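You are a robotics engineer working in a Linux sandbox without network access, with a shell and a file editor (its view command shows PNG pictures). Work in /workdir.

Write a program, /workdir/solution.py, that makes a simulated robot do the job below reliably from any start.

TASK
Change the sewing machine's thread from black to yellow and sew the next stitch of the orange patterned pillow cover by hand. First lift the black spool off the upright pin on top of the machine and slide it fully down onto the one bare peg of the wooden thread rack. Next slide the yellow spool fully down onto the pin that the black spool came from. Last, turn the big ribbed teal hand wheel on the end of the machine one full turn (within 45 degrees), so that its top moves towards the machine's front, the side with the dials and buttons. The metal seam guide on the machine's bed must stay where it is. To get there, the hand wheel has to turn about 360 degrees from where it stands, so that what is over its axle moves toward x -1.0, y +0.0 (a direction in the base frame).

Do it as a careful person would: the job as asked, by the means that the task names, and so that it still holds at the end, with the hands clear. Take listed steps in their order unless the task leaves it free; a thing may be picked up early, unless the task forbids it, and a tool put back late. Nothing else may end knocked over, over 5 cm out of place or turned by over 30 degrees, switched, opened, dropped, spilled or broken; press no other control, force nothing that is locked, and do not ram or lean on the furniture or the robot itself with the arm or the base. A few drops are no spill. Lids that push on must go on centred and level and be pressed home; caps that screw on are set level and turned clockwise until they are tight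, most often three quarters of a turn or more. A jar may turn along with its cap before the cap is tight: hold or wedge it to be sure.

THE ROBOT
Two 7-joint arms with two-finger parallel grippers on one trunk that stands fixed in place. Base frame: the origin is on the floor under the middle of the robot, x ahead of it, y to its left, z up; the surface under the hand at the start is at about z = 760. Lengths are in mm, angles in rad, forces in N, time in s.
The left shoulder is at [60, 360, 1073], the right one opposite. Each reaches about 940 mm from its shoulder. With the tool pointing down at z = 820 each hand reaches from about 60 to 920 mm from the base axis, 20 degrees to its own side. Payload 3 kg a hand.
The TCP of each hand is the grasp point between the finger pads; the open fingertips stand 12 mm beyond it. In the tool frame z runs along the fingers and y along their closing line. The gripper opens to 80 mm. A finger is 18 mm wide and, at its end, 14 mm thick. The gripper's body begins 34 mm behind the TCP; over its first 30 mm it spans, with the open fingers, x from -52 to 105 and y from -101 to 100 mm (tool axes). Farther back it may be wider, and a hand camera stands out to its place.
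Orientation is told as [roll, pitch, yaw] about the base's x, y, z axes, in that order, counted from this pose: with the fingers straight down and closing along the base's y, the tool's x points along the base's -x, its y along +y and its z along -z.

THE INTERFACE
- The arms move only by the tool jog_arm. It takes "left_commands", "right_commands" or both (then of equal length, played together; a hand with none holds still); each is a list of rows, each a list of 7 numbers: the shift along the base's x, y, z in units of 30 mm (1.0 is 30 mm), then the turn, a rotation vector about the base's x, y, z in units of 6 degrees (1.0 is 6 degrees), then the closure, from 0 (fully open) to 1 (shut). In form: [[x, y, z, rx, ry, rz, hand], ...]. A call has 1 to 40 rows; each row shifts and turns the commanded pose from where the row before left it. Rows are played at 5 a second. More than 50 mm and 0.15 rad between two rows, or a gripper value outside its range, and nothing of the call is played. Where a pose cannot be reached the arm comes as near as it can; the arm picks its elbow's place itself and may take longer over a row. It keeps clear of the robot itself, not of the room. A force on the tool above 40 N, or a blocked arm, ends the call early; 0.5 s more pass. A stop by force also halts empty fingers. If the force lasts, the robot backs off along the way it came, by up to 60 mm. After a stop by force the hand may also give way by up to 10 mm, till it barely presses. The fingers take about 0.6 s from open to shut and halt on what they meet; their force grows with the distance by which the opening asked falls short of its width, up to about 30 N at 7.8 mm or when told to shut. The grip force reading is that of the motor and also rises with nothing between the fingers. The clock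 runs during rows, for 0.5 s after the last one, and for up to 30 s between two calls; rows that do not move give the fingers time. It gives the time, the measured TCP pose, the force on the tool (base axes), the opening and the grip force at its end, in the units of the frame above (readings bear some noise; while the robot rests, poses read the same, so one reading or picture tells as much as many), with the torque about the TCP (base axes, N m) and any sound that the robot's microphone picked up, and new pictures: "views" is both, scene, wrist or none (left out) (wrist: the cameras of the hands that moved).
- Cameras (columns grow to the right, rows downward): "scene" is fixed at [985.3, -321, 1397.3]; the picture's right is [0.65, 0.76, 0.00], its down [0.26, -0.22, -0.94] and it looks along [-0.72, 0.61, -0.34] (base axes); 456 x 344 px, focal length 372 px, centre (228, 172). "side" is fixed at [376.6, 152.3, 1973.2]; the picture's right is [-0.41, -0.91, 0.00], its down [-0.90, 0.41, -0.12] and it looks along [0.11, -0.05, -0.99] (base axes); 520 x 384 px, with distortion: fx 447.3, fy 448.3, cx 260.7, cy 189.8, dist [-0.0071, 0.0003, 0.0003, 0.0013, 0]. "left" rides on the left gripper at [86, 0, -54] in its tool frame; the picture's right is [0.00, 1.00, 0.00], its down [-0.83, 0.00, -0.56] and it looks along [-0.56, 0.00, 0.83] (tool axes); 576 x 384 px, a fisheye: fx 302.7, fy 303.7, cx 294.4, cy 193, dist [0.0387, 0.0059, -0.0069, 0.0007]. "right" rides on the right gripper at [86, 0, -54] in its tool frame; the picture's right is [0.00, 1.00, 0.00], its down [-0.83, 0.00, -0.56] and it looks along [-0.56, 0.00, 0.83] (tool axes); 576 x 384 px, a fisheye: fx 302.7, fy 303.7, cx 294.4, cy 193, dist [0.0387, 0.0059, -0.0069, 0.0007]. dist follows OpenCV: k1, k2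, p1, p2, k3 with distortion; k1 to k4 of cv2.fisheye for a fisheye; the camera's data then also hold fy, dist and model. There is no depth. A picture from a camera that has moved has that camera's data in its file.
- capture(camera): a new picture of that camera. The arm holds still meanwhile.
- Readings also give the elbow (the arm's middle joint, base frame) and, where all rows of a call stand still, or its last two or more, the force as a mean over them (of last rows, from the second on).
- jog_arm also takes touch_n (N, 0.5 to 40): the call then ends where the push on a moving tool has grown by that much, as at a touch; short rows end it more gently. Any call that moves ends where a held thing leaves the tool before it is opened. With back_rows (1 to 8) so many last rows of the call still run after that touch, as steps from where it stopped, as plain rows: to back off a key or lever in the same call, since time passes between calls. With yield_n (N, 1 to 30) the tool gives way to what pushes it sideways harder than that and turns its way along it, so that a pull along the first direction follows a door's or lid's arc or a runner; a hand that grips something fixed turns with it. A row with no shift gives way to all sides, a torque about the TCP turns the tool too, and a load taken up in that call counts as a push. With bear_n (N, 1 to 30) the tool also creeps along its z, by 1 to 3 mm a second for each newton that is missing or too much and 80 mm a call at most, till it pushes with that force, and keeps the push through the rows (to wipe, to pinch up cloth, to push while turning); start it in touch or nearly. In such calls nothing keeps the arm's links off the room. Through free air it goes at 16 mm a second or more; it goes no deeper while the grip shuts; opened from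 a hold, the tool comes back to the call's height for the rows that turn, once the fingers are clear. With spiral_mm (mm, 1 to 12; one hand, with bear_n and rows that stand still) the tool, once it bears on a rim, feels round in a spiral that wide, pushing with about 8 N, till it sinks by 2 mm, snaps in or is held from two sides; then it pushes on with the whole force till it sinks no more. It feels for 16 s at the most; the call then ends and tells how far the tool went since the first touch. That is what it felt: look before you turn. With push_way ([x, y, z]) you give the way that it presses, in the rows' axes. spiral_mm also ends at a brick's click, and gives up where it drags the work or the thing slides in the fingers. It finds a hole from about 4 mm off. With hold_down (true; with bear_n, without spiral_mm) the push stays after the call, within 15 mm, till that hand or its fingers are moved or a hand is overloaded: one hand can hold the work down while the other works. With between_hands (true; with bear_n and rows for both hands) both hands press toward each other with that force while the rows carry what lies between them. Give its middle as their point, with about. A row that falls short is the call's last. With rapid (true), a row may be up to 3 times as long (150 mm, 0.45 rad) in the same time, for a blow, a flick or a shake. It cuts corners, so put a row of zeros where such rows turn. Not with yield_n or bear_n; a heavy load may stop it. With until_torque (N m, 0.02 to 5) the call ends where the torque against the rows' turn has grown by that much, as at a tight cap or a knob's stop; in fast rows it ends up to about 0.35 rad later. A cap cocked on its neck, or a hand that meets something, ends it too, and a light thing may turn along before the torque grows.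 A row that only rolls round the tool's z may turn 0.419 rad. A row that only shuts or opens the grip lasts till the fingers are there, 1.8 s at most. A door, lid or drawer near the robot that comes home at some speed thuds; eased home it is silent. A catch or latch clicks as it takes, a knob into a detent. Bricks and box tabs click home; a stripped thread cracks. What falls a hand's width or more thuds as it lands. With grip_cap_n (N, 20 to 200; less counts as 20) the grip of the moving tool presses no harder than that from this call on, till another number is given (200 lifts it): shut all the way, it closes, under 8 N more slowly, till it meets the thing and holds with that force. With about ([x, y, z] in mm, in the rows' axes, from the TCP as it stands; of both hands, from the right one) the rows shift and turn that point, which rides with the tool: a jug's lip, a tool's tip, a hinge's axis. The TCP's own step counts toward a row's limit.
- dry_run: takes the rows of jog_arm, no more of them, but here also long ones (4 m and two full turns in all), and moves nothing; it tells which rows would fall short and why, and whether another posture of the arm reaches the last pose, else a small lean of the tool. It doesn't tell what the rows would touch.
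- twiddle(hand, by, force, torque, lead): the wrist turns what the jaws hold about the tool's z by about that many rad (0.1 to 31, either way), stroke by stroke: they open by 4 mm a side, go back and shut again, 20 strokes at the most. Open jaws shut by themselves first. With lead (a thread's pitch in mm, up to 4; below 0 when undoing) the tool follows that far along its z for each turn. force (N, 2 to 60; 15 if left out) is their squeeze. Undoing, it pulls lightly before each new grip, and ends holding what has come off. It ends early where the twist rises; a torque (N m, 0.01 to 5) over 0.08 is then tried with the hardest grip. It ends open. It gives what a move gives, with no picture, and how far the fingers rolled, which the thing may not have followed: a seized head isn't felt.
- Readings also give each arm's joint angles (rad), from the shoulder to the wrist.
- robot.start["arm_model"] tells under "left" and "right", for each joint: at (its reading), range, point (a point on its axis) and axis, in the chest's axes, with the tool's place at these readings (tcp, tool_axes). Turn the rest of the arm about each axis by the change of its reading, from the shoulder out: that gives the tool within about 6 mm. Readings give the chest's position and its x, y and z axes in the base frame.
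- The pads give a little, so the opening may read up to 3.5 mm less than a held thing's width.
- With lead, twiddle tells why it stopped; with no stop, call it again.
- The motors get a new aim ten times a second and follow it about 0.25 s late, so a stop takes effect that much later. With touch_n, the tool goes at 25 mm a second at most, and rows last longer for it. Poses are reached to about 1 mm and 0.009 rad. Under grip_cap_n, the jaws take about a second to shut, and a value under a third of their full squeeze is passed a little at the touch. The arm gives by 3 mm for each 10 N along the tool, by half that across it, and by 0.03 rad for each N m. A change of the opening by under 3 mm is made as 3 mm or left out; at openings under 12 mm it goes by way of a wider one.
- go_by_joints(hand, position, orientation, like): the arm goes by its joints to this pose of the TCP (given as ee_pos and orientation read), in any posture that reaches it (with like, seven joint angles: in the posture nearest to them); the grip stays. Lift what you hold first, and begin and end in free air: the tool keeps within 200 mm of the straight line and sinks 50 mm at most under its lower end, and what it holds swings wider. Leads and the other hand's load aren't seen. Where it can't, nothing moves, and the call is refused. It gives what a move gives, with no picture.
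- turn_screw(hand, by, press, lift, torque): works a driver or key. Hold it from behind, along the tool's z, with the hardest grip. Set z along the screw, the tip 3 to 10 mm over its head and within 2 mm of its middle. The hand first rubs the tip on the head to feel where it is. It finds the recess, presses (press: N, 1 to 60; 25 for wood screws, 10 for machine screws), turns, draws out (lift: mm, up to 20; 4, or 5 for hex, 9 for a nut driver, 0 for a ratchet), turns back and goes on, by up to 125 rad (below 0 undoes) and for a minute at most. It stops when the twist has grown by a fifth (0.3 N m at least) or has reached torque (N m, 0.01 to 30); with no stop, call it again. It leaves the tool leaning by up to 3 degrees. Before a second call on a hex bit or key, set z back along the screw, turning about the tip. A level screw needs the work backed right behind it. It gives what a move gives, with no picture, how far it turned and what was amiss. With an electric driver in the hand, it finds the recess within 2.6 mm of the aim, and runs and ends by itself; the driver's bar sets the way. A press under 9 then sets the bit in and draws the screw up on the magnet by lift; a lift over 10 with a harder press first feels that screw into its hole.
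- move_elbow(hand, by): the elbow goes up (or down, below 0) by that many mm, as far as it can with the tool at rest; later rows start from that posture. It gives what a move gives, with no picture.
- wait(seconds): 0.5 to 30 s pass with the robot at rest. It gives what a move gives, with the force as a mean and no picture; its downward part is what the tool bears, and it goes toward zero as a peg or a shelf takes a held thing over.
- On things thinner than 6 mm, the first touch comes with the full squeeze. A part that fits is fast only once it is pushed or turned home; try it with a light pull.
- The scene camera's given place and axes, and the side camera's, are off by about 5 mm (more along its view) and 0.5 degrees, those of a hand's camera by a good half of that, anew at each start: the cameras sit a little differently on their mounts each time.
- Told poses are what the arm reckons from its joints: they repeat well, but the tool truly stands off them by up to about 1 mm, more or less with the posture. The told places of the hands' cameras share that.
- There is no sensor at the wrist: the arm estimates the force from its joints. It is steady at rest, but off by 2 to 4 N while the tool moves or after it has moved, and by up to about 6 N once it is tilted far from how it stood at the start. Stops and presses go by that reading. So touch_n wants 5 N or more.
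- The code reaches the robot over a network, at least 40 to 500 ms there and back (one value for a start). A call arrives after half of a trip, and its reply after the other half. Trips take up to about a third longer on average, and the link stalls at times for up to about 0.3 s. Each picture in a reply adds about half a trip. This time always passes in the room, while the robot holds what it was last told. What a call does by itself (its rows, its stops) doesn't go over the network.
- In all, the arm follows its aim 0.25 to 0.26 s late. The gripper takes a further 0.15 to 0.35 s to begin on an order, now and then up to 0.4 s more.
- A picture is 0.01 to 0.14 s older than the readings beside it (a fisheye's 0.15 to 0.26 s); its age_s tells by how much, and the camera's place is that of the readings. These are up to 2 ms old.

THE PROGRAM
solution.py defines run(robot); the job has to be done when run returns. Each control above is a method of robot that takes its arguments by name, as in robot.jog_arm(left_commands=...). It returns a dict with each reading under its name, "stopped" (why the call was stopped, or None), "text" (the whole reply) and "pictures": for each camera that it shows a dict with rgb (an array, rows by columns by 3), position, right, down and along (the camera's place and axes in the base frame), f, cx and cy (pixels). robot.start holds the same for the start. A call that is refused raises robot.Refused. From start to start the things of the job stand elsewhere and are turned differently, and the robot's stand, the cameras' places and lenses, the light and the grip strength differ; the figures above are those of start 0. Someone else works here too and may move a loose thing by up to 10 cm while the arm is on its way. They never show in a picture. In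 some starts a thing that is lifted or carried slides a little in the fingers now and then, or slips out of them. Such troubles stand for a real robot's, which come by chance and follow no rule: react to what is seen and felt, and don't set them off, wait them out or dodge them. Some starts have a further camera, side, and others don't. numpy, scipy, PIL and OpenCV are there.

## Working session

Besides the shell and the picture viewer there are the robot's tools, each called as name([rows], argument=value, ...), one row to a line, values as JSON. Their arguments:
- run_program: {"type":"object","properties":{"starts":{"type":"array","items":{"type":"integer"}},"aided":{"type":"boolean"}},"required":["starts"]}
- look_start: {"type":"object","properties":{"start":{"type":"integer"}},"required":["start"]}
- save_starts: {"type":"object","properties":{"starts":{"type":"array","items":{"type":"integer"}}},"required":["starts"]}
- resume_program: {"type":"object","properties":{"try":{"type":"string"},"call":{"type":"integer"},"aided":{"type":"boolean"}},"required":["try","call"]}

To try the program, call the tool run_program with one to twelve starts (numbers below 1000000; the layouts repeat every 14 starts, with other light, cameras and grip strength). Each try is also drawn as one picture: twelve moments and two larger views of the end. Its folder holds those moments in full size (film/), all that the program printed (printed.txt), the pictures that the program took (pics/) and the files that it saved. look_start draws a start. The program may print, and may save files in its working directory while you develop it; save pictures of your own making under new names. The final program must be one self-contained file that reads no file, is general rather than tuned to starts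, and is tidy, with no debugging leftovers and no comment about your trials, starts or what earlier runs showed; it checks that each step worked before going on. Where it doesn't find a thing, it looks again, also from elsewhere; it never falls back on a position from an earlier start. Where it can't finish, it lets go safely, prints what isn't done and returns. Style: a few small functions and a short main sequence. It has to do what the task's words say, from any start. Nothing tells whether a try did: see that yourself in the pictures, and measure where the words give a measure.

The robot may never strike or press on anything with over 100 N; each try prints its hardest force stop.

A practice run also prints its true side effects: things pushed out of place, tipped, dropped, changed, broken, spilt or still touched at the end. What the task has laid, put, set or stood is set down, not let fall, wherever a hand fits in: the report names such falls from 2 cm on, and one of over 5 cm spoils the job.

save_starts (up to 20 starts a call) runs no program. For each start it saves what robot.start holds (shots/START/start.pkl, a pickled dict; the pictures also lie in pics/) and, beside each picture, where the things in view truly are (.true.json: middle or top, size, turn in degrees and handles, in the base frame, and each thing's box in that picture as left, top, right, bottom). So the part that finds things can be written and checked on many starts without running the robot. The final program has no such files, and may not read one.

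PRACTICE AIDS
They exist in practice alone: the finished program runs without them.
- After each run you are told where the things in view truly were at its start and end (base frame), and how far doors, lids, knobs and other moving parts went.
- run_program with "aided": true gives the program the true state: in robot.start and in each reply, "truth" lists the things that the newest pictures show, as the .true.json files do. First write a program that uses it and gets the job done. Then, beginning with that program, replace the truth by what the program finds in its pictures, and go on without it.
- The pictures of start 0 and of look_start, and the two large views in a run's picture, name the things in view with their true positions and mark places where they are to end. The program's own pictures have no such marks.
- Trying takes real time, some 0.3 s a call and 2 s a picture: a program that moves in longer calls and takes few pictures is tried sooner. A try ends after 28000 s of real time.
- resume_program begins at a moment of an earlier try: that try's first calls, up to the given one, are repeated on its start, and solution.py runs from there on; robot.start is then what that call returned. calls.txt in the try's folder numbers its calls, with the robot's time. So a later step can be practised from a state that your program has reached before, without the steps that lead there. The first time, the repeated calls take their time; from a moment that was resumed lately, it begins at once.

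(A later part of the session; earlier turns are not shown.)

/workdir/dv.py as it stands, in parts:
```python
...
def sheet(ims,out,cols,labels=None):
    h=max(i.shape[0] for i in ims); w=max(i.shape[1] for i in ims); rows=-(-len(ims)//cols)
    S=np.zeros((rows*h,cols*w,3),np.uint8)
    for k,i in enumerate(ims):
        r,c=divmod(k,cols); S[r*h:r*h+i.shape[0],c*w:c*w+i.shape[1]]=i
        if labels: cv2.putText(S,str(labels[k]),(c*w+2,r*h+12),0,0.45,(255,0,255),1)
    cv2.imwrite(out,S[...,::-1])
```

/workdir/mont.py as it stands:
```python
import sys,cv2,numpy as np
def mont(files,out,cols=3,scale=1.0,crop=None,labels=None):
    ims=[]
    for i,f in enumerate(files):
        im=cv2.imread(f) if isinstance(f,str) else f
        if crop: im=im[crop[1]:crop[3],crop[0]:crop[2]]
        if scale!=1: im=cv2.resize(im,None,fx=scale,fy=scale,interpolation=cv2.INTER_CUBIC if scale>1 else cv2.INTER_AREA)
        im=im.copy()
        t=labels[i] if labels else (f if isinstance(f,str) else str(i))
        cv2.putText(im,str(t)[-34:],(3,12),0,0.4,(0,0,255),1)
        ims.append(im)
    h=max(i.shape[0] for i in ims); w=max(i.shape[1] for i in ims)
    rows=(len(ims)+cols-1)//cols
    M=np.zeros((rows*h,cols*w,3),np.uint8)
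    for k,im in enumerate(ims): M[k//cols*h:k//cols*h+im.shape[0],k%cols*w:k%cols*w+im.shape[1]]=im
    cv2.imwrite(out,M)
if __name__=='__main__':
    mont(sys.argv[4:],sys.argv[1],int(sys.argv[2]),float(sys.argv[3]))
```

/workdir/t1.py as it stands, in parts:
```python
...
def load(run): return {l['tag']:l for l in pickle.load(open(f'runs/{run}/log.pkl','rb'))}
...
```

```bash
cd /workdir && sed -n 330,900p main.py
```

```text
        if found is None:
            return False
        self.rack, self.peg.yaw = found[0], self.peg.yaw + wrap(2 * (found[1] - self.peg.yaw)) / 2
        if self.bare_site is not None:
            self.peg.seat = self.sites()[self.bare_site] - 2 * SPOOL_HALF * Z
        return True

    def taken_sites(self, view):
        """At which of the rack's sites the picture shows a spool's top."""
        return length(self.sites()[:, None] - spool_tops(view, self.rack, 150)).min(1, initial=99) < 2.5

    def boxes(self):
        """The obstacles, as (origin, axes, low corner, high corner)."""
        boxes = [(self.table * Z, np.eye(3), (-2000, -2000, -500), (2000, 2000, 0))]
        if self.pin.seat is not None:
            shape = MACHINE_BOXES + [((-2, -2, 0), (2, 2, self.pin.height))]
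            boxes += [(self.pin.seat, heading(self.pin.yaw), low, high) for low, high in shape]
        if self.rack is not None:
            axes = heading(self.peg.yaw)
            boxes.append((self.rack, axes, (-50, -130, -RACK_HEIGHT), (50, 130, RACK_BOARD - RACK_HEIGHT)))
            for k, site in enumerate(self.sites()):
                r, top = (2, self.peg.height - 2 * SPOOL_HALF) if k == self.bare_site else (11, 0)
                boxes.append((site, axes, (-r, -r, -2 * SPOOL_HALF), (r, r, top)))
        for spool in (self.black, self.yellow):
            if spool.pose is not None and upright(spool.pose):
                boxes.append((spool.pose[:3], np.eye(3), (-9, -9, -SPOOL_HALF), (9, 9, SPOOL_HALF)))
        return boxes

    def distance(self, points):
        """How far points are from the nearest obstacle; below zero inside one."""
        nearest = np.inf
        for origin, axes, low, high in self.boxes():
            local = (points - origin) @ axes
            beyond = np.maximum(low - local, local - high)
            nearest = np.minimum(nearest, length(np.maximum(beyond, 0)) + np.minimum(beyond.max(-1), 0))
        return nearest

    def in_sight(self, eye, points):
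        way = unit(eye - points)
        return np.all([self.distance(points + way * min(d, length(eye - points).min())) > 0
                       for d in range(40, 500, 20)], axis=0)

    def resting_places(self):
        """The heights at which a spool's centre can rest, each with the ways its axis can point there."""
        lying = SPOOL_HALF * heading(np.arange(0, 180, 15)) @ X
        return [(self.table + floor + rise, rise, ends) for floor in (0, RACK_BOARD, BED_HEIGHT, MACHINE_HEIGHT)
                for rise, ends in ((FLANGE_RADIUS, lying), (SPOOL_HALF, SPOOL_HALF * Z[None]))]


def spool_guesses(view, room, colour, centre, half):
    """Poses within half of centre at which the picture may show a spool, the likeliest first."""
    guesses = []
    for height, rise, ends in room.resting_places():
        grid = plane(np.r_[centre[:2], height], half, 3.0)
        seen = colour(view.colours(grid), view.white).astype(np.float32)
        blob = cv2.GaussianBlur(seen, (0, 0), 2.0) - cv2.GaussianBlur(seen, (0, 0), 9.0)
        peaks = grid[(blob == ndimage.maximum_filter(blob, 7)) & (blob > 0.15)]
        if len(peaks) and room.pin.seat is not None:
            resting = (np.abs(room.distance(peaks - rise * Z)) < 6) & (room.distance(peaks) > -4)
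            peaks = peaks[resting & room.in_sight(view.eye, peaks)]
        for peak in peaks:
            poses = np.array([np.r_[point, end] for point in plane(peak, 15, 3.0).reshape(-1, 3) for end in ends])
            scores = likeness(view, colour, poses)
            guesses.append((scores.max(), poses[scores.argmax()]))
    guesses.sort(key=lambda guess: -guess[0])
    trace("guesses", [(round(float(s), 2), p.round().astype(int).tolist()) for s, p in guesses[:5]])  # DBG
    return [pose for score, pose in guesses if score > 0.45]


# ---------------------------------------------------------------- the arms

HAND_BALLS = np.concatenate([
    block((-25, -101, -100), (25, 101, -34), 8), block((-52, -18, -80), (-25, 18, -42), 8),
    block((70, -22, -85), (105, 22, -44), 8),
    [(0, 0, z, 58) for z in (-130, -170, -210, -250)], [(-45, y, -125, 32) for y in (-45, 45)]])


class Hand:
    """One arm. aim is the commanded pose; hold is the held spool's pose in the tool frame."""

    def __init__(self, robot, side, room):
        self.robot, self.side, self.room, self.reply = robot, side, room, robot.start
        self.sign = 1 if side == "left" else -1
        self.shoulder = np.array([60.0, 360 * self.sign, 1073])
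        self.aim, self.aim_axes = np.r_[self.place, np.degrees(self.reading("orientation"))], self.axes
        self.opening, self.hold, self.mount = 80.0, None, np.zeros(6)

    def reading(self, name):
        return np.array(self.reply[f"{self.side}_{name}"])

    @property
    def place(self):
        return self.reading("ee_pos")

    @property
    def axes(self):
        return tool_axes(np.degrees(self.reading("orientation")))

    def held_pose(self):
        return np.r_[self.place + self.axes @ self.hold[:3], self.axes @ self.hold[3:]]

    def take_hold(self, pose):
        self.hold = np.r_[(pose[:3] - self.place) @ self.axes, pose[3:] @ self.axes]

    def between(self, goals, step, turn=7.5):
        """The poses on straight ways from the aim through the goals."""
        poses = [self.aim]
        for goal in goals:
            change = goal - poses[-1]
            count = int(np.ceil(max(length(change[:3]) / step, np.abs(change[3:]).sum() / turn)))
            poses += list(np.linspace(poses[-1], goal, count + 1)[1:])
        return np.array(poses)

    def rows(self, poses):
        axes = np.concatenate([self.aim_axes[None], tool_axes(poses[1:, 3:])])
        turns = Rotation.from_matrix(axes[1:] @ axes[:-1].transpose(0, 2, 1)).as_rotvec(degrees=True)
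        closure = np.full(len(turns), 1 - self.opening / 80)
        return {f"{self.side}_commands": np.c_[np.diff(poses[:, :3], axis=0) / 30, turns / 6, closure].tolist()}

    def move(self, *goals, step=35.0, rest=1, look=False, touch=None):
        """Go straight through the goals and rest for some rows. With touch, a push of that force ends the move."""
        poses = self.between(goals, step)
        poses = np.concatenate([poses, [poses[-1]] * (4 if look else rest)])
        for first in range(0, len(poses) - 1, 40):
            part = poses[first:first + 41]
            options = {"touch_n": touch} if touch else {}
            if look and first + 41 >= len(poses):
                options["views"] = "wrist"
            self.reply = self.robot.jog_arm(**self.rows(part), **options)
            trace_move(self, part[-1])  # DBG
            self.aim, self.aim_axes = part[-1], tool_axes(part[-1, 3:])
            astray = length(self.place - self.aim[:3]) > 10 or np.abs(self.axes - self.aim_axes).max() > 0.1
            if self.reply["stopped"] or astray:
                gaps = length(part[:, :3] - self.place) + 100 * np.abs(tool_axes(part[:, 3:]) - self.axes).max((1, 2))
                self.aim, self.aim_axes = np.r_[self.place, part[gaps.argmin(), 3:]], self.axes
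            if self.hold is not None and self.reading("grip_width") < 12:
                self.hold = None
                raise Trouble("the spool is not in the fingers")
            if self.reply["stopped"] and touch:
                return None
            if self.reply["stopped"] or astray:
                raise Trouble(f"the {self.side} arm did not get to its goal")
        return View(self.reply["pictures"][self.side], self.mount) if look else None

    def grip(self, opening):
        self.opening = opening
        if opening > 0:
            self.hold = None
        self.move(rest=3)

    def clearance(self, poses, opening=None):
        """The arm's distance from the obstacles at each pose; minus infinity where that is out of its reach."""
        gap = (self.reading("grip_width") if opening is None else opening) / 2
        balls = [HAND_BALLS] + [block((-9, s * gap, -8), (9, s * (gap + 14), 12), 0) for s in (-1, 1)]
        balls += [block((-11, s * gap, -34), (11, s * (gap + 24), -16), 0) for s in (-1, 1)]
        if self.hold is not None:
            balls.append([(*(self.hold[:3] + s * self.hold[3:]), FLANGE_RADIUS) for s in (-0.63, 0, 0.63)])
        balls, axes = np.concatenate(balls), tool_axes(poses[:, 3:])
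        hand = self.room.distance(poses[:, None, :3] + balls[:, :3] @ axes.transpose(0, 2, 1)) - balls[:, 3]
        flange = poses[:, :3] - 210 * axes[:, :, 2]
        wrist = flange + 88 * facing(flange, axes[:, :, 2], self.shoulder)[0]
        span, way = length(wrist - self.shoulder)[:, None], unit(wrist - self.shoulder)
        along = np.clip((span ** 2 + 327 ** 2 - 393 ** 2) / (2 * span), -327, 327)
        elbow = self.shoulder + along * way + np.sqrt(327 ** 2 - along ** 2) * unit(Z - way[:, 2:] * way)
        forearm = self.room.distance(np.linspace(wrist, elbow, 8, axis=1)) - 68
        twist = self.sign * (poses[:, 5] - np.degrees(np.arctan2(way[:, 1], way[:, 0])))
        in_reach = (span[:, 0] > 215) & (span[:, 0] < 712) & (twist > -200) & (twist < 108)
        return np.where(in_reach, np.minimum(hand.min(1), forearm.min(1)), -np.inf)

    def reaches(self, *goals):
        poses = self.between(goals, 150.0, 30.0)
        return len(poses) < 2 or "every row is in reach" in self.robot.dry_run(**self.rows(poses[:41]))["text"]

    def way_to(self, goal):
        """The lowest way to the goal that keeps off the obstacles and that the arm can follow, or None."""
        start, top = self.aim, max(self.aim[2], goal[2])
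        ways = [[goal]] + [[raised(via, top - via[2]), goal] for via in np.linspace(start, goal, 5)[[2, 1, 3, 0, 4]]]
        for height in np.arange(top + 40, max(top + 41, 1330), 60):
            over_start, over_goal = raised(start, height - start[2]), raised(goal, height - goal[2])
            ways.append([over_start, over_goal, goal])
            ways.append([over_start, np.r_[over_goal[:3], start[3:]], over_goal, goal])
        wanted = 12 if self.hold is None else 25
        for way in ways:
            poses = self.between(way, 15.0)
            gaps = self.clearance(poses)
            needed = np.minimum(*(np.clip(gaps[k] + 0.2 * length(poses[:, :3] - poses[k, :3]), -30, wanted)
                                  for k in (0, -1)))
            if np.all((gaps >= needed - 1) | (np.isinf(gaps) & np.isinf(gaps[0]))) and self.reaches(*way):
                return way
        return None

    def travel(self, *choices, look=False):
        """Go to the first of these poses to which there is a clear way."""
        for goal in choices[:8]:
            way = self.way_to(goal)
            if way is not None:
                return self.move(*way, look=look)
        raise Trouble(f"the {self.side} arm has no clear way")

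    def viewpoints(self, target, distance, attitudes, sideways=0.0):
        """Poses, the nearest first, from which the camera has a clear sight of the target, also from a step aside."""
        poses = np.array([np.r_[target - tool_axes(angles) @ (CAMERA_PLACE + (distance + more) * CAMERA_WAY), angles]
                          for more in (0, 40, 90, 150, 230) for angles in attitudes])
        aside = np.pad(sideways * tool_axes(poses[:, 3:])[:, :, 1], ((0, 0), (0, 3)))
        clear = np.minimum(self.clearance(poses + aside), self.clearance(poses - aside)) > 10
        return [pose for pose in poses[clear]
                if self.room.in_sight(pose[:3] + tool_axes(pose[3:]) @ CAMERA_PLACE, target)]

    def look_aside(self, by):
        """Pictures from a step to either side; the hand then returns for a third."""
        here, aside = self.aim, np.r_[by * self.aim_axes[:, 1], 0, 0, 0]
        return [self.move(pose, look=True) for pose in (here - aside, here + aside, here)]

    def overviews(self, near):
        """Pictures from high viewpoints all over the table, beginning with those that look toward near."""
        poses = [np.array([x, y, 1240.0, 0, pitch, 0])
                 for x, pitch in ((330, 10), (500, 0), (680, 25)) for y in (-430, -140, 150, 440, 700)]
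        for pose in sorted(poses, key=lambda pose: length(pose[:2] + [110, 0] - near[:2])):
            way = self.way_to(pose) if self.clearance(pose[None])[0] > 10 and self.sign * pose[1] > -200 else None
            if way is not None:
                yield self.move(*way, look=True)

    def park(self):
        self.travel(np.array([300.0, 600 * self.sign, 1250, 0, 0, 0]))


# ---------------------------------------------------------------- finding things

def find_machine(hand):
    room = hand.room
    for view in hand.overviews(np.array([640, 250])):
        for pose in spool_guesses(view, room, black, view.eye + 200 * X, 400):
            yaw = machine_heading(view, foot(pose))
            if upright(pose) and pose[2] > room.table + MACHINE_HEIGHT and yaw is not None:
                room.pin.seat, room.pin.yaw, room.black.pose = foot(pose), yaw, pose
                return
    raise NotFound("the machine with the black spool was not found")


def find_rack(hand):
    room = hand.room
    for view in hand.overviews(np.array([400, 100]) if room.rack is None else room.rack):
        if room.see_rack(view, 480):
            return
    raise NotFound("the rack was not found")


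def adjust_mount(views, sites):
    """The camera's mounting error that makes its views of the rack's bores agree, or None if they don't."""
    seen = []
    for view in views:
        tops = spool_tops(view, sites.mean(0), 150)
        gaps = length(sites[:, None] - tops)
        taken = np.flatnonzero(gaps.min(1, initial=99) < 18)
        if len(taken) < 5:
            return None
        seen.append((taken, view.pixels(tops[gaps.argmin(1)[taken]])))

    def misses(x):
        for view in views:
            view.set_mount(x[:6])
        points = sites + x[6:].reshape(-1, 3)
        return np.concatenate([(v.pixels(points[k]) - uv).ravel() for v, (k, uv) in zip(views, seen)]
                              + [x[:3] / 40, x[3:6] / 4, x[6:] / 500])

    fit = least_squares(misses, np.zeros(6 + sites.size), loss="soft_l1", f_scale=0.3)
    trace("mount", fit.x[:6], np.percentile(np.abs(fit.fun), [50, 90, 100]), [len(k) for k, _ in seen])  # DBG
    height = np.median(sites[:, 2] + fit.x[8::3])
    return (fit.x[:6], height) if np.percentile(np.abs(fit.fun), 90) < 0.5 else None


def survey_rack(hand):
    """From several views of the rack, measure how the hand's camera sits on its mount and find the bare peg."""
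    room = hand.room
    for _ in range(3):
        find_rack(hand)
        views = []
        for distance, pitch, yaw in ((280, 0, 0), (200, 0, 50), (190, 25, 0), (200, 0, -55), (220, 15, -110)):
            attitudes = [(0, pitch, hand.sign * (yaw - less)) for less in (0, 20)]
            views.append(hand.travel(*hand.viewpoints(room.rack, distance, attitudes), look=True))
        found = adjust_mount(views, room.sites())
        if found is None:
            continue
        hand.mount, room.table = found[0], found[1] - RACK_HEIGHT
        for view in views:
            view.set_mount(hand.mount)
        room.see_rack(views[0], 170)
        bare = np.flatnonzero(sum(room.taken_sites(view) for view in views) < 2)
        trace("taken", sum(room.taken_sites(view) for view in views))  # DBG
        if len(bare) == 1:
            room.bare_site, room.peg.seat = bare[0], room.sites()[bare[0]] - 2 * SPOOL_HALF * Z
            return
    raise NotFound("the rack's bare peg was not found")


def inspect(hand, spool, guess):
    """Look closely from three places at where a spool may be. Returns its pose, or None if it isn't there."""
    room = hand.room
    attitudes = [(0, pitch, room.pin.yaw + yaw) for pitch in (0, 25, -20) for yaw in (0, -45, 45, -90, 90)]
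    poses = hand.viewpoints(guess[:3], 165, attitudes, 35)
    if not poses:
        return None
    hand.travel(*poses)
    views = hand.look_aside(35)
    starts = spool_guesses(views[-1], room, spool.colour, guess, 60)[:2] + [guess]
    for start in starts:
        sight = np.r_[unit(start[:3] - views[-1].eye), 0, 0, 0]
        starts_along = start + np.outer(sorted(range(-40, 21, 2), key=abs), sight)
        scores = sum(likeness(view, spool.colour, starts_along) for view in views)
        pose, support = fit_spool(views, spool.colour, starts_along[np.argmax(scores > scores.max() - 0.1)])
        if support > 0.55:
            pose[3:] *= np.sign(pose[5])
            if room.pin.bears(pose) or (spool is room.black and length(foot(pose) - room.pin.seat) < 20):
                place_machine(room, views[-1], pose)
            return pose
    return None


def place_machine(room, view, pose):
    """Refine the machine's place from a spool that stands on its pin."""
    yaw = machine_heading(view, foot(pose))
    if upright(pose) and yaw is not None:
        room.pin.seat, room.pin.yaw = pose[:3] - SPOOL_HALF * Z, yaw


def find_spool(hand, spool, near):
    """Measure where the spool is: first where it was last known to be, else anywhere in sight."""
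    last, spool.pose, tried = spool.pose, None, []
    if last is not None:
        spool.pose = inspect(hand, spool, last)
        if spool.pose is not None:
            return
    for view in hand.overviews(near):
        for guess in spool_guesses(view, hand.room, spool.colour, view.eye + 150 * X, 480)[:3]:
            if all(length(guess[:3] - other[:3]) > 25 for other in tried):
                tried.append(guess)
                spool.pose = inspect(hand, spool, guess)
                if spool.pose is not None:
                    return
    raise NotFound(f"the {spool.name} was not found")


def measure_hold(hand, spool, view):
    """Measure how the spool sits in the fingers, where it may have slid or swung."""
    fits = [fit_spool([view], spool.colour, hand.held_pose())]
    if fits[0][1] < 0.7:
        upper = np.degrees(np.arctan2(hand.hold[3], -hand.hold[5]))
        holds = []
        for tilt, along, across in product(np.radians(upper + np.arange(-84, 85, 6)), range(-38, 20, 2),
                                           range(-12, 13, 3)):
            axis = np.array([np.sin(tilt), 0, -np.cos(tilt)])
            holds.append((along * axis + across * np.cross(axis, Y), SPOOL_HALF * axis))
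        poses = (np.array(holds) @ hand.axes.T).reshape(-1, 6) + np.r_[hand.place, 0, 0, 0]
        scores = likeness(view, spool.colour, poses)
        for _ in range(8):
            best = poses[scores.argmax()]
            fits.append(fit_spool([view], spool.colour, best))
            scores[length(poses - best) < 7] = -1
    pose, support = max(fits, key=lambda fit: fit[1])
    if support < 0.4:
        raise Trouble("the spool's seat in the fingers could not be made out")
    hand.take_hold(pose)
    trace("HOLD", hand.hold, support)  # DBG


def measure_post(post, views):
    def edges(x, eye, _):
        return side_edges(np.r_[x[:2], post.seat[2]], Z, x[2], np.linspace(8, post.height - 8, 14), eye)

    x, support = fit_edges(views, blue, edges, np.r_[post.seat[:2], post.radius], np.array([5, 5, 0.3]))
    trace("post", x - np.r_[post.seat[:2], 0], support, views=views, edges=lambda eye: edges(x, eye, x))  # DBG
    if support > 0.5:
        post.seat = np.r_[x[:2], post.seat[2]]


# ---------------------------------------------------------------- handling spools

def carrying_pose(hand, point, yaw):
    """The tool pose that has the held spool upright with its foot at point."""
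    axis = DOWN @ hand.hold[3:]
    angles = np.r_[np.degrees([np.arctan2(axis[1], max(axis[2], 14)), -np.arctan2(axis[0], axis[2])]), yaw]
    return np.r_[point - tool_axes(angles) @ foot(hand.hold), angles]


def best_grasps(hand, grasps, opening):
    """Of (cost, pose) pairs, the poses that the open hand can come down to, the cheapest and roomiest first."""
    costs, poses = np.array([cost for cost, _ in grasps]), np.array([pose for _, pose in grasps])
    gaps = np.min([hand.clearance(raised(poses, up), opening) for up in (0, 30, 60)], axis=0)
    return [poses[k] for k in np.argsort(costs - np.minimum(gaps, 5)) if gaps[k] >= 0]


def yaws_like(yaw):
    return [wrap(yaw) + whole for whole in (0, -360, 360)]


def grasp(hand, spool, poses, opening):
    """Come down on the spool at the first of these poses that can be reached, grip it and lift it."""
    hand.grip(opening)
    hand.travel(*[raised(pose, 60) for pose in poses])
    pose = raised(hand.aim, -60)
    hand.move(raised(pose, 25), step=15)
    hand.move(pose + np.r_[hand.aim[:2] - hand.place[:2], 0, 0, 0, 0], step=8)
    if upright(spool.pose):
        seen, support = fit_spool([hand.move(look=True)], spool.colour, spool.pose)
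        if support < 0.4 or length(seen[:3] - spool.pose[:3]) > 5:
            raise Trouble(f"the {spool.name} is no longer between the fingers")
    hand.grip(0)
    hand.take_hold(spool.pose)
    hand.hold[1], spool.pose = 0, None
    hand.move(raised(hand.aim, 6), step=3)


def pick_up(hand, spool):
    """Take an upright spool from above and lift it straight off whatever it stands on."""
    room, point = hand.room, spool.pose[:3] + (GRIP_HEIGHT - SPOOL_HALF) * Z
    grasps = [(abs(yaw) / 20 + abs(lean) / 4, np.r_[point, 0, lean, room.pin.yaw + yaw])
              for yaw in range(-180, 181, 15) for lean in (0, -10, -20, -30, 10)]
    on_post = room.pin.bears(spool.pose)
    grasp(hand, spool, best_grasps(hand, grasps, 44), 44)
    measure_hold(hand, spool, hand.move(raised(hand.aim, 64 if on_post else 20), step=10, look=True))
    short = room.pin.seat[2] + room.pin.height + 20 - foot(hand.held_pose())[2]
    if on_post and short > 3:
        hand.move(raised(hand.aim, short), step=10)


def free_spots(hand):
    """Places on the table before the machine with room around them, the nearest first."""
    room = hand.room
    spots = room.pin.seat + np.array(list(product((-300, -270, -240), range(-60, 261, 40), [0]))) @ heading(
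        room.pin.yaw).T
    spots[:, 2] = room.table
    spots = spots[room.distance(spots + 90 * Z) > 85]
    return sorted(spots, key=lambda spot: length(spot - hand.place))


def set_down(hand, poses):
    """Lower the held spool at the first of these poses that can be reached, let go and rise."""
    poses = np.array(poses)
    clear = np.minimum(hand.clearance(raised(poses, 6), 60), hand.clearance(raised(poses, 45))) > 0
    hand.travel(*[raised(pose, 45) for pose in poses[clear]])
    return raised(hand.aim, -45)


def let_go(hand, spool, pose):
    hand.move(raised(pose, 8), step=10)
    hand.move(raised(pose, -0.5), step=2, touch=12)
    spool.pose = hand.held_pose()
    hand.grip(min(hand.reading("grip_width") + 24, 80))
    hand.move(raised(hand.aim, 70), step=12)


def stand_on_table(hand, spool):
    """Turn the held spool upright and stand it on a free spot."""
    choices = [(abs(yaw - hand.aim[5]) + length(spot - hand.place), spot, yaw)
               for spot in free_spots(hand) for yaw in hand.sign * np.arange(-180, 91, 30)]
    choices.sort(key=lambda choice: choice[0])
    pose = set_down(hand, [carrying_pose(hand, spot, yaw) for _, spot, yaw in choices])
    spot = pose[:3] + tool_axes(pose[3:]) @ foot(hand.hold)
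    measure_hold(hand, spool, hand.move(look=True))
    let_go(hand, spool, carrying_pose(hand, spot, pose[5]))


def stand_up(hand, spool):
    """Take a lying spool near one end and stand it up; where there is no room for that, move it into the open."""
    centre, end = spool.pose[:3], spool.pose[3:]
    bearing = np.degrees(np.arctan2(end[1], end[0]))
    grasps = [(abs(yaw) / 90, np.r_[centre + 0.64 * sign * end + 5.5 * Z, 0, -20, yaw])
              for sign in (-1, 1) for yaw in yaws_like(bearing + 90 + 90 * sign)]
    poses = [pose for pose in best_grasps(hand, grasps, 44) if hand.way_to(raised(pose, 60))]
    if poses:
        spool.pose[3:] *= np.sign((poses[0][:3] - centre) @ end)
        grasp(hand, spool, poses[:1], 44)
        hand.move(raised(hand.aim, 30), step=10)
        stand_on_table(hand, spool)
    else:
        move_into_open(hand, spool, bearing)


def move_into_open(hand, spool, bearing):
    """Take a lying spool in whatever way there is room for and lay it on a free spot."""
    centre, grasps = spool.pose[:3], []
    for off, lean, back in product(range(0, 360, 15), (0, -20, 20, 35, 45), (5, 8, 11)):
        skew = abs(wrap(4 * off)) / 4
        grasps += [(skew / 5 + abs(lean) / 20 + back / 3 + abs(yaw) / 180,
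                    np.r_[centre - back * tool_axes((0, lean, yaw))[:, 2], 0, lean, yaw])
                   for yaw in yaws_like(bearing + off)]
    grasp(hand, spool, best_grasps(hand, grasps, 80), 80)
    height = hand.aim[2] - 6 - centre[2] + FLANGE_RADIUS
    hand.move(raised(hand.aim, 20), step=10)
    let_go(hand, spool, set_down(hand, [np.r_[spot + height * Z, hand.aim[3:5], yaw] for spot in free_spots(hand)
                                        for yaw in (hand.aim[5], hand.aim[5] / 2)]))


def hover_over(hand, spool, post):
    """Bring the held spool upright over the post and measure both from there."""
    room = hand.room
    for _ in range(3):
        if post is room.peg:
            view = hand.travel(*hand.viewpoints(room.rack, 200, [(0, 0, post.yaw)]), look=True)
            if not room.see_rack(view, 260):
                find_rack(hand)
                continue
            measure_hold(hand, spool, view)
        top = post.seat + (post.height + 32) * Z
        measure_hold(hand, spool, hand.travel(carrying_pose(hand, top, post.yaw), look=True))
        if hand.clearance(carrying_pose(hand, post.seat + 4 * Z, post.yaw)[None], RELEASE)[0] < -13:
            raise Trouble("the spool sits too badly in the fingers to be slid on")
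        hand.move(carrying_pose(hand, top, post.yaw), step=10)
        views = hand.look_aside(35)
        if post is room.pin or not rack_moved(room, views[-1]):
            measure_post(post, views)
            return
    raise Trouble("the rack did not stay in its place")


def rack_moved(room, view):
    return room.taken_sites(view).sum() < 4


def lower_to(hand, post, point, gaps):
    """Bring the spool's foot down to these gaps over point, in short steps that correct its line."""
    off = np.zeros(6)
    for gap in gaps:
        hand.move(carrying_pose(hand, point + gap * Z, post.yaw) + off, step=6, rest=2)
        off[:3] += 0.6 * (point + gap * Z - foot(hand.held_pose()))
    return off


def try_entry(hand, spool, post, nudge):
    """Press the spool lightly on the post's top. Returns whether it went on; else it is lifted again."""
    tip = post.seat + post.height * Z + heading(post.yaw) @ np.r_[nudge, 0]
    view = hand.move(carrying_pose(hand, tip + 12 * Z, post.yaw), step=8, look=True)
    if post is hand.room.peg and rack_moved(hand.room, view):
        hand.move(raised(hand.aim, 40), step=10)
        hover_over(hand, spool, post)
        return try_entry(hand, spool, post, nudge)
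    measure_hold(hand, spool, view)
    lower_to(hand, post, tip, (10, 8, 6, 4, 2))
    start, aim = hand.place[2], hand.aim[2]
    trace("ENTRY", nudge, foot(hand.held_pose()) - tip)  # DBG
    for push in (6, 4):
        hand.move(raised(hand.aim, -push), step=1.5, rest=2)
        trace("lag", (aim - hand.aim[2]) - (start - hand.place[2]))  # DBG
        if (aim - hand.aim[2]) - (start - hand.place[2]) > 1.5:
            break
    else:
        measure_hold(hand, spool, hand.move(look=True))
        off = foot(hand.held_pose()) - post.seat
        if length(off[:2]) < 3.5 and off[2] < post.height - 5:
            return True
    hand.move(raised(hand.aim, 20), step=5)
    return False


def slide_on(hand, spool, post):
    """Slide the held spool fully down the post, and let go only once it is seen to be down."""
    hover_over(hand, spool, post)
    if not any(try_entry(hand, spool, post, nudge) for nudge in NUDGES):
        raise Trouble(f"the {spool.name} did not go on")
    for _ in range(5):
        gap = foot(hand.held_pose())[2] - post.seat[2]
        hand.move(raised(hand.aim, -gap - 1.5), step=4, touch=12)
        measure_hold(hand, spool, hand.move(look=True))
        trace("SEAT", foot(hand.held_pose()) - post.seat)  # DBG
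        if post.bears(hand.held_pose()):
            hand.grip(RELEASE)
            spool.pose = standing_on(post.seat)
            hand.move(raised(hand.aim, 60), step=12)
            return
    raise Trouble(f"the {spool.name} did not slide fully down")
```

```bash
cd /workdir && sed -n 900,1040p main.py; cat build.py; ls; cat shim*.py | head -120
```

```text
def free_hand(hand, spool):
    """After a failed step: rise, and stand a spool that is still held on the table."""
    if hand.hold is None:
        hand.grip(max(hand.opening, 44))
    hand.move(raised(hand.aim, 60), step=10)
    if hand.hold is not None:
        stand_on_table(hand, spool)


def put_on(hand, spool, post):
    """Get the spool onto the post from wherever it is or gets to, until it is seen to sit there."""
    near, failed = hand.room.pin.seat - heading(hand.room.pin.yaw) @ [200, 0, 0], False
    for _ in range(16):
        try:
            if failed:
                failed = False
                free_hand(hand, spool)
            find_spool(hand, spool, near)
            if post.bears(spool.pose):
                return
            if upright(spool.pose):
                pick_up(hand, spool)
                slide_on(hand, spool, post)
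            else:
                stand_up(hand, spool)
        except NotFound:
            raise
        except Trouble as trouble:
            print(f"Trying again: {trouble}.")
            trace("TROUBLE", trouble)  # DBG
            near, failed = hand.place, True
    raise Trouble(f"the {spool.name} could not be put on")


# ---------------------------------------------------------------- the hand wheel

def wheel_centre(view, guess, axis):
    """Where the picture shows the wheel's centre in the plane through guess, or None."""
    across = np.array([np.cross(axis, Z), Z])

    def edges(x, eye, _):
        angles = np.arange(0, 360, 6)
        rear = np.cos(np.radians(angles)) * facing(guess, axis, eye)[3] > WHEEL_RADIUS
        return np.concatenate([round_edges(guess + x[:2] @ across + side * WHEEL_RIM * axis, axis, x[2], angles[part], eye)
                               for side, part in ((-1, rear), (1, ~rear))])

    x, support = fit_edges([view], lambda rgb: 60 - 150 * np.clip(teal(rgb), 0, 0.4), edges,
                           np.array([0, 0, WHEEL_RADIUS]), np.array([8, 8, 1]), (24, 16, 10, 6, 4, 3))
    trace("wheel", x, support, views=[view], edges=lambda eye: edges(x, eye, x))  # DBG
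    return guess + x[:2] @ across if support > 0.3 else None


def mark_angle(view, centre, axis):
    """The angle of the white mark on the wheel's face, from its top toward the machine's front."""
    angles = np.arange(0.0, 360)
    spokes = Rotation.from_rotvec(np.outer(angles, axis), degrees=True).apply(Z)
    pale = view.colours(centre + WHEEL_FACE * axis + np.arange(12, 21)[:, None, None] * spokes).min(-1).mean(0)
    contrast = pale - np.maximum(np.roll(pale, 18), np.roll(pale, -18))
    trace("mark", angles[contrast.argmax()], contrast.max())  # DBG
    if contrast.max() < 12:
        raise Trouble("the wheel's mark was not seen")
    return angles[contrast.argmax()]


def turn_wheel(hand):
    """Turn the wheel's top toward the machine's front by a full turn, in strokes that are checked on its mark."""
    room = hand.room
    axis = heading(room.pin.yaw) @ -Y
    centre = room.pin.seat + heading(room.pin.yaw) @ WHEEL_CENTRE

    def before_wheel(gap, angle):
        return np.r_[centre + gap * axis, 90, 90 - angle, room.pin.yaw]

    # Seen from opposite sides of the axle, the camera's mounting error cancels.
    hand.grip(80)
    for gap in (90, 130, 170):
        hand.travel(before_wheel(gap, 90))
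        views = [hand.move(before_wheel(gap, angle), look=True) for angle in (180, 0)]
        seen = [wheel_centre(view, centre, axis) for view in views]
        if all(point is not None for point in seen):
            break
    else:
        raise NotFound("the hand wheel was not found")
    centre, mark, turned = np.mean(seen, axis=0), mark_angle(views[1], seen[1], axis), 0.0
    trace("centre", centre)  # DBG
    for _ in range(8):
        stroke = min(360 - turned, 185)
        try:
            hand.move(before_wheel(35, 0))
            hand.move(before_wheel(7, 0), step=6)
            hand.grip(0)
            if hand.reading("grip_width") > 1.7 * WHEEL_RADIUS:
                hand.move(before_wheel(7, stroke))
        except Trouble as trouble:
            print(f"Trying again: {trouble}.")
        rolled = 90 - hand.aim[4]
        hand.grip(80)
        hand.move(before_wheel(35, rolled), step=8)
        before, mark = mark, mark_angle(hand.move(before_wheel(gap, 0), look=True), seen[1], axis)
        turned += rolled / 2 + wrap(mark - before - rolled / 2)
        trace("turned", turned)  # DBG
        if abs(turned - 360) < 15:
            return
    raise Trouble(f"the wheel turned by {turned:.0f} degrees only")


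# ---------------------------------------------------------------- the job

def run(robot):
    room = Room()
    left, right = Hand(robot, "left", room), Hand(robot, "right", room)
    steps = ["black spool onto the rack", "yellow spool onto the machine", "one turn of the hand wheel"]
    try:
        right.park()
        find_machine(left)
        survey_rack(left)
        put_on(left, room.black, room.peg)
        steps.pop(0)
        put_on(left, room.yellow, room.pin)
        steps.pop(0)
        left.park()
        turn_wheel(right)
        steps.pop(0)
    except (Trouble, robot.Refused) as trouble:
        print(f"Stopped: {trouble}.")
    for hand in (left, right):
        try:
            hand.park()
        except (Trouble, robot.Refused) as trouble:
            print(f"Could not park: {trouble}.")
    print("Not done: " + "; ".join(steps) + "." if steps else "Done.")
import sys
src=open('main.py').read()
if sys.argv[1]=='final':
    src=''.join(l for l in src.splitlines(True) if not l.rstrip().endswith('# DBG'))
else:
    src+=open('shim.py').read()+''.join(open(f).read() for f in sys.argv[2:])
compile(src,'solution.py','exec'); open('solution.py','w').write(src)
D.pkl
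base_dev.py
build.py
camlib.py
dv.py
held.pkl
hv.py
main.py
main_v1.py
mont.py
pics
runs
shim.py
shots
showlog.py
sl.py
solution.py
start0
t1.py
t10.py
t11.py
t2.py
t3.py
t4.py
t5.py
t6.py
t7.py
t8.py
t9.py
view
vis.py


# ---- dev shim
import pickle, time
np.set_printoptions(precision=2, suppress=True, linewidth=200)
_TXT = open('out.txt', 'w'); _LOG = []; _FITS = []
def _fmt(a): return '%.2f' % a if isinstance(a, (float, np.floating)) else str(a)
def trace(*a, views=None, edges=None):
    if views:
        _FITS.append((a[0], [(v.picture.get('n'), v.pixels(edges(v.eye)[:, 0])) for v in views]))
        a = a + ('fit#%d' % (len(_FITS) - 1),)
    print('   ', *map(_fmt, a), file=_TXT, flush=True)
def trace_move(h, goal):
    r = h.reply; n = ''
    if r.get('pictures') and h.side in r['pictures']:
        r['pictures'][h.side]['n'] = len(_LOG); n = 'pic%d' % len(_LOG)
        _LOG.append(dict(tag=n, pic=r['pictures'][h.side], p=h.place, R=h.axes, mount=h.mount, hold=h.hold, truth=r.get('truth'), w=h.reading('grip_width')))
    print(h.side[0], r['clock'], goal.round(1), (h.place - goal[:3]).round(1), 'F', h.reading('force'), 'w', h.reading('grip_width'), n, (r['stopped'] or '')[:70], file=_TXT, flush=True)
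_run = run
def run(robot):
    t = time.time()
    try:
        _run(robot)
    finally:
        pickle.dump(_LOG, open('log.pkl', 'wb')); pickle.dump(_FITS, open('fits.pkl', 'wb'))
        trace('real', time.time() - t, 'cpu', time.process_time())
```

```bash
cd /workdir && cat t7.py; cat dv.py; cat t10.py; cat t11.py; cat sl.py; ls runs shots; nproc
```

```text
import pickle,json,glob,time
src=open('main.py').read(); exec(src)
np.set_printoptions(precision=2,suppress=True,linewidth=200)
def trace(*a,**k):
    if a[0] in SHOW: print('    ',*a)
SHOW=()
for i in range(20):
    s=pickle.load(open(f'shots/{i}/start.pkl','rb')); T=json.load(open(f'shots/{i}/pics/000_left.true.json'))['things']
    pin=np.array([t['top'] for t in T if t['name']=='spool pin'][0])
    room=Room(); v=View(s['pictures']['left'],np.zeros(6)); t=time.time()
    G=spool_guesses(v,room,black,v.eye+200*X,400)
    G=[(p,machine_heading(v,foot(p))) for p in G if upright(p) and p[2]>1054]
    room.pin.seat=pin
    SHOW=('guesses',); print(i,'%.1fs'%(time.time()-t),[(foot(p)-pin,y) for p,y in G],[t['centre'] for t in T if t['name']=='thread spool' and t['centre'][2]<800])
    spool_guesses(v,room,yellow,v.eye+150*X,480); SHOW=()
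import cv2, numpy as np
from mont import mont
def overlay(rgb, uv, zoom=3, pad=25, extra=None):
    lo=np.maximum(np.floor(uv.min(0)-pad),0).astype(int); hi=np.minimum(np.ceil(uv.max(0)+pad),[rgb.shape[1],rgb.shape[0]]).astype(int)
    if (hi<=lo).any(): return np.zeros((50,50,3),np.uint8)
    im=cv2.resize(np.uint8(rgb[lo[1]:hi[1],lo[0]:hi[0]]),None,fx=zoom,fy=zoom,interpolation=cv2.INTER_CUBIC)
    for p in uv:
        q=((p-lo+0.5)*zoom-0.5); cv2.circle(im,(int(round(q[0])),int(round(q[1]))),1,(255,0,0),-1)
    return im
def sheet(ims,out,cols,labels=None):
    h=max(i.shape[0] for i in ims); w=max(i.shape[1] for i in ims); rows=-(-len(ims)//cols)
    S=np.zeros((rows*h,cols*w,3),np.uint8)
    for k,i in enumerate(ims):
        r,c=divmod(k,cols); S[r*h:r*h+i.shape[0],c*w:c*w+i.shape[1]]=i
        if labels: cv2.putText(S,str(labels[k]),(c*w+2,r*h+12),0,0.45,(255,0,255),1)
    cv2.imwrite(out,S[...,::-1])
import sys,pickle,glob,re
src=open('main.py').read(); exec(src)
np.set_printoptions(precision=2,suppress=True,linewidth=200)
def trace(*a,**k): pass
D=[]
for run in sorted(glob.glob('runs/00[78]*')):
    L=pickle.load(open(run+'/log.pkl','rb')); txt=open(run+'/out.txt').read().split('\n')
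    fail={}; bad=False
    for l in txt:
        m=re.search(r' pic(\d+)',l)
        if m: fail[int(m.group(1))]=bad
        if l.strip().startswith('lag') and float(l.split()[-1])>1.5: bad=True
        m=re.search(r' w (\d+\.\d)',l)
        if m and float(m.group(1))>26: bad=False
    ref=None;g=0
    for k,l in enumerate(L):
        if l['hold'] is None: ref=None; continue
        if l['w']<12: continue
        if ref is None:
            ref=l['hold'].copy(); g+=1
            v=View(l['pic'],l['mount']); c=v.colours((l['p']+l['R']@(ref[:3]+[9,0,0]))[None,None])[0,0]; col='yellow' if c[0]>2*c[2] and c[0]>50 else 'black'
        D.append(dict(run=run[-3:],k=k,g=g,l=l,ref=ref,col=col,bad=fail[k]))
pickle.dump(D,open('held.pkl','wb')); print(len(D),sum(d['bad'] for d in D))
import sys,pickle,itertools
src=open('main.py').read(); exec(src)
np.set_printoptions(precision=2,suppress=True,linewidth=220)
def trace(*a,**k): pass
D=pickle.load(open('held.pkl','rb'))
TILT={('103',2):-10,('105',2):-10,('109',2):0}
def test(name,stages,tilt,col,VERB=0):
    E=[]
    for key,grp in itertools.groupby([d for d in D if d['col']==col and not d['bad']],lambda d:(d['run'],d['g'])):
        e=[]
        for d in grp:
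            l=d['l']; v=View(l['pic'],l['mount']); h=d['ref'].copy()
            if key in TILT: a=np.radians(TILT[key]); h[3:]=28*np.array([np.sin(a),0,-np.cos(a)])
            pose=np.r_[l['p']+l['R']@h[:3],l['R']@h[3:]]
            x,s=fit_edges([v],spool_edges,pose,np.r_[10,10,10,tilt,tilt,tilt],stages); x[3:]=28*unit(x[3:])
            e.append(np.r_[(foot(x)-foot(pose))@l['R'],((x-pose)[3:]@l['R'])[0],s])
        e=np.array(e); E.append(np.r_[e.mean(0),e.std(0)[:4],e[:,4].min()])
        if VERB: print(key,len(e),E[-1])
    E=np.array(E); print('==',name,col,tilt,'mean',E.mean(0),'std',E.std(0)[:4], 'min support %.2f'%E[:,-1].min())
ry=lambda c,w:100-100*yellow(c,w); rb=lambda c,w:100-100*black(c,w)
def lin(k): return lambda c,w:c[...,2]-k*c[...,0]+100*k
if __name__=='__main__':
  for t in (10,0.3,0.1):
    test('blue',[(ry,8),(ry,4),(blue,2.5),(blue,1.5)],t,'yellow',t==0.3)
    test('b-.4r',[(ry,8),(ry,4),(lin(.4),2.5),(lin(.4),1.5)],t,'yellow',t==0.3)
    test('blue',[(rb,8),(rb,4),(blue,2.5),(blue,1.5)],t,'black',t==0.3)
import sys,pickle,glob
from dv import *
run=glob.glob('runs/'+sys.argv[1]+'*')[0] if not sys.argv[1].startswith('runs') else sys.argv[1]
L=pickle.load(open(run+'/log.pkl','rb')); F=pickle.load(open(run+'/fits.pkl','rb'))
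cols=int(sys.argv[2]); ims=[];lab=[]
for a in sys.argv[3:]:
    if a[0]=='f':
        for n,uv in F[int(a[1:])][1]:
            ims.append(overlay(L[n]['pic']['rgb'],uv,3,25)); lab.append(f'{a} pic{n}')
    else: ims.append(L[int(a)]['pic']['rgb']); lab.append('pic'+a)
sheet(ims,'view/a.png',cols,lab)
runs:
002_start0
003_start0
004_start0
005_start0
006_start1
006_start2
006_start4
006_start7
007_start0
008_start101
008_start102
008_start103
008_start104
008_start105
008_start106
008_start107
008_start108
008_start109
008_start110
008_start111
008_start113

shots:
0
1
10
11
12
13
14
15
16
17
18
19
2
3
4
5
6
7
8
9
2
```

```bash
cd /workdir && python -c "
import pickle,glob
from dv import *
ims=[];lab=[]
for i in range(12):
    s=pickle.load(open(f'shots/{i}/start.pkl','rb')); ims.append(cv2.resize(s['pictures']['left']['rgb'],None,fx=.7,fy=.7,interpolation=cv2.INTER_AREA)); lab.append(i)
    print(i,s['left_ee_pos'],s['right_ee_pos'],list(s['pictures']))
sheet(ims,'view/a.png',4,lab)
ims=[];lab=[]
for r in sorted(glob.glob('runs/008*')):
    L=pickle.load(open(r+'/log.pkl','rb')); ims.append(cv2.resize(L[0]['pic']['rgb'],None,fx=.7,fy=.7,interpolation=cv2.INTER_AREA)); lab.append(r[-3:])
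sheet(ims,'view/b.png',4,lab)
"
```

```text
0 [512.4, 372.1, 1384.7] [483.4, -40.6, 1304.3] ['scene', 'right', 'left', 'side']
1 [498.7, 357.2, 1362.2] [406.9, -54.7, 1366.4] ['scene', 'right', 'left', 'side']
2 [459.8, 280.8, 1286.3] [403.0, -77.9, 1395.4] ['scene', 'right', 'left', 'side']
3 [439.5, 315.9, 1295.8] [480.7, -65.6, 1351.6] ['scene', 'right', 'left', 'side']
4 [422.6, 353.3, 1284.9] [477.7, -84.8, 1300.1] ['scene', 'right', 'left', 'side']
5 [471.8, 395.4, 1359.0] [477.5, -83.9, 1295.6] ['scene', 'right', 'left', 'side']
6 [521.1, 408.9, 1320.6] [573.1, -121.4, 1294.1] ['scene', 'right', 'left', 'side']
7 [481.4, 384.1, 1295.4] [406.7, -56.1, 1359.9] ['scene', 'right', 'left', 'side']
8 [477.5, 367.1, 1305.1] [482.1, -55.6, 1321.6] ['scene', 'right', 'left', 'side']
9 [530.1, 364.8, 1298.5] [483.2, -43.5, 1287.8] ['scene', 'right', 'left', 'side']
10 [477.9, 334.6, 1357.3] [409.9, -3.0, 1332.3] ['scene', 'right', 'left', 'side']
11 [396.7, 331.8, 1369.8] [410.7, -10.8, 1358.9] ['scene', 'right', 'left', 'side']
```

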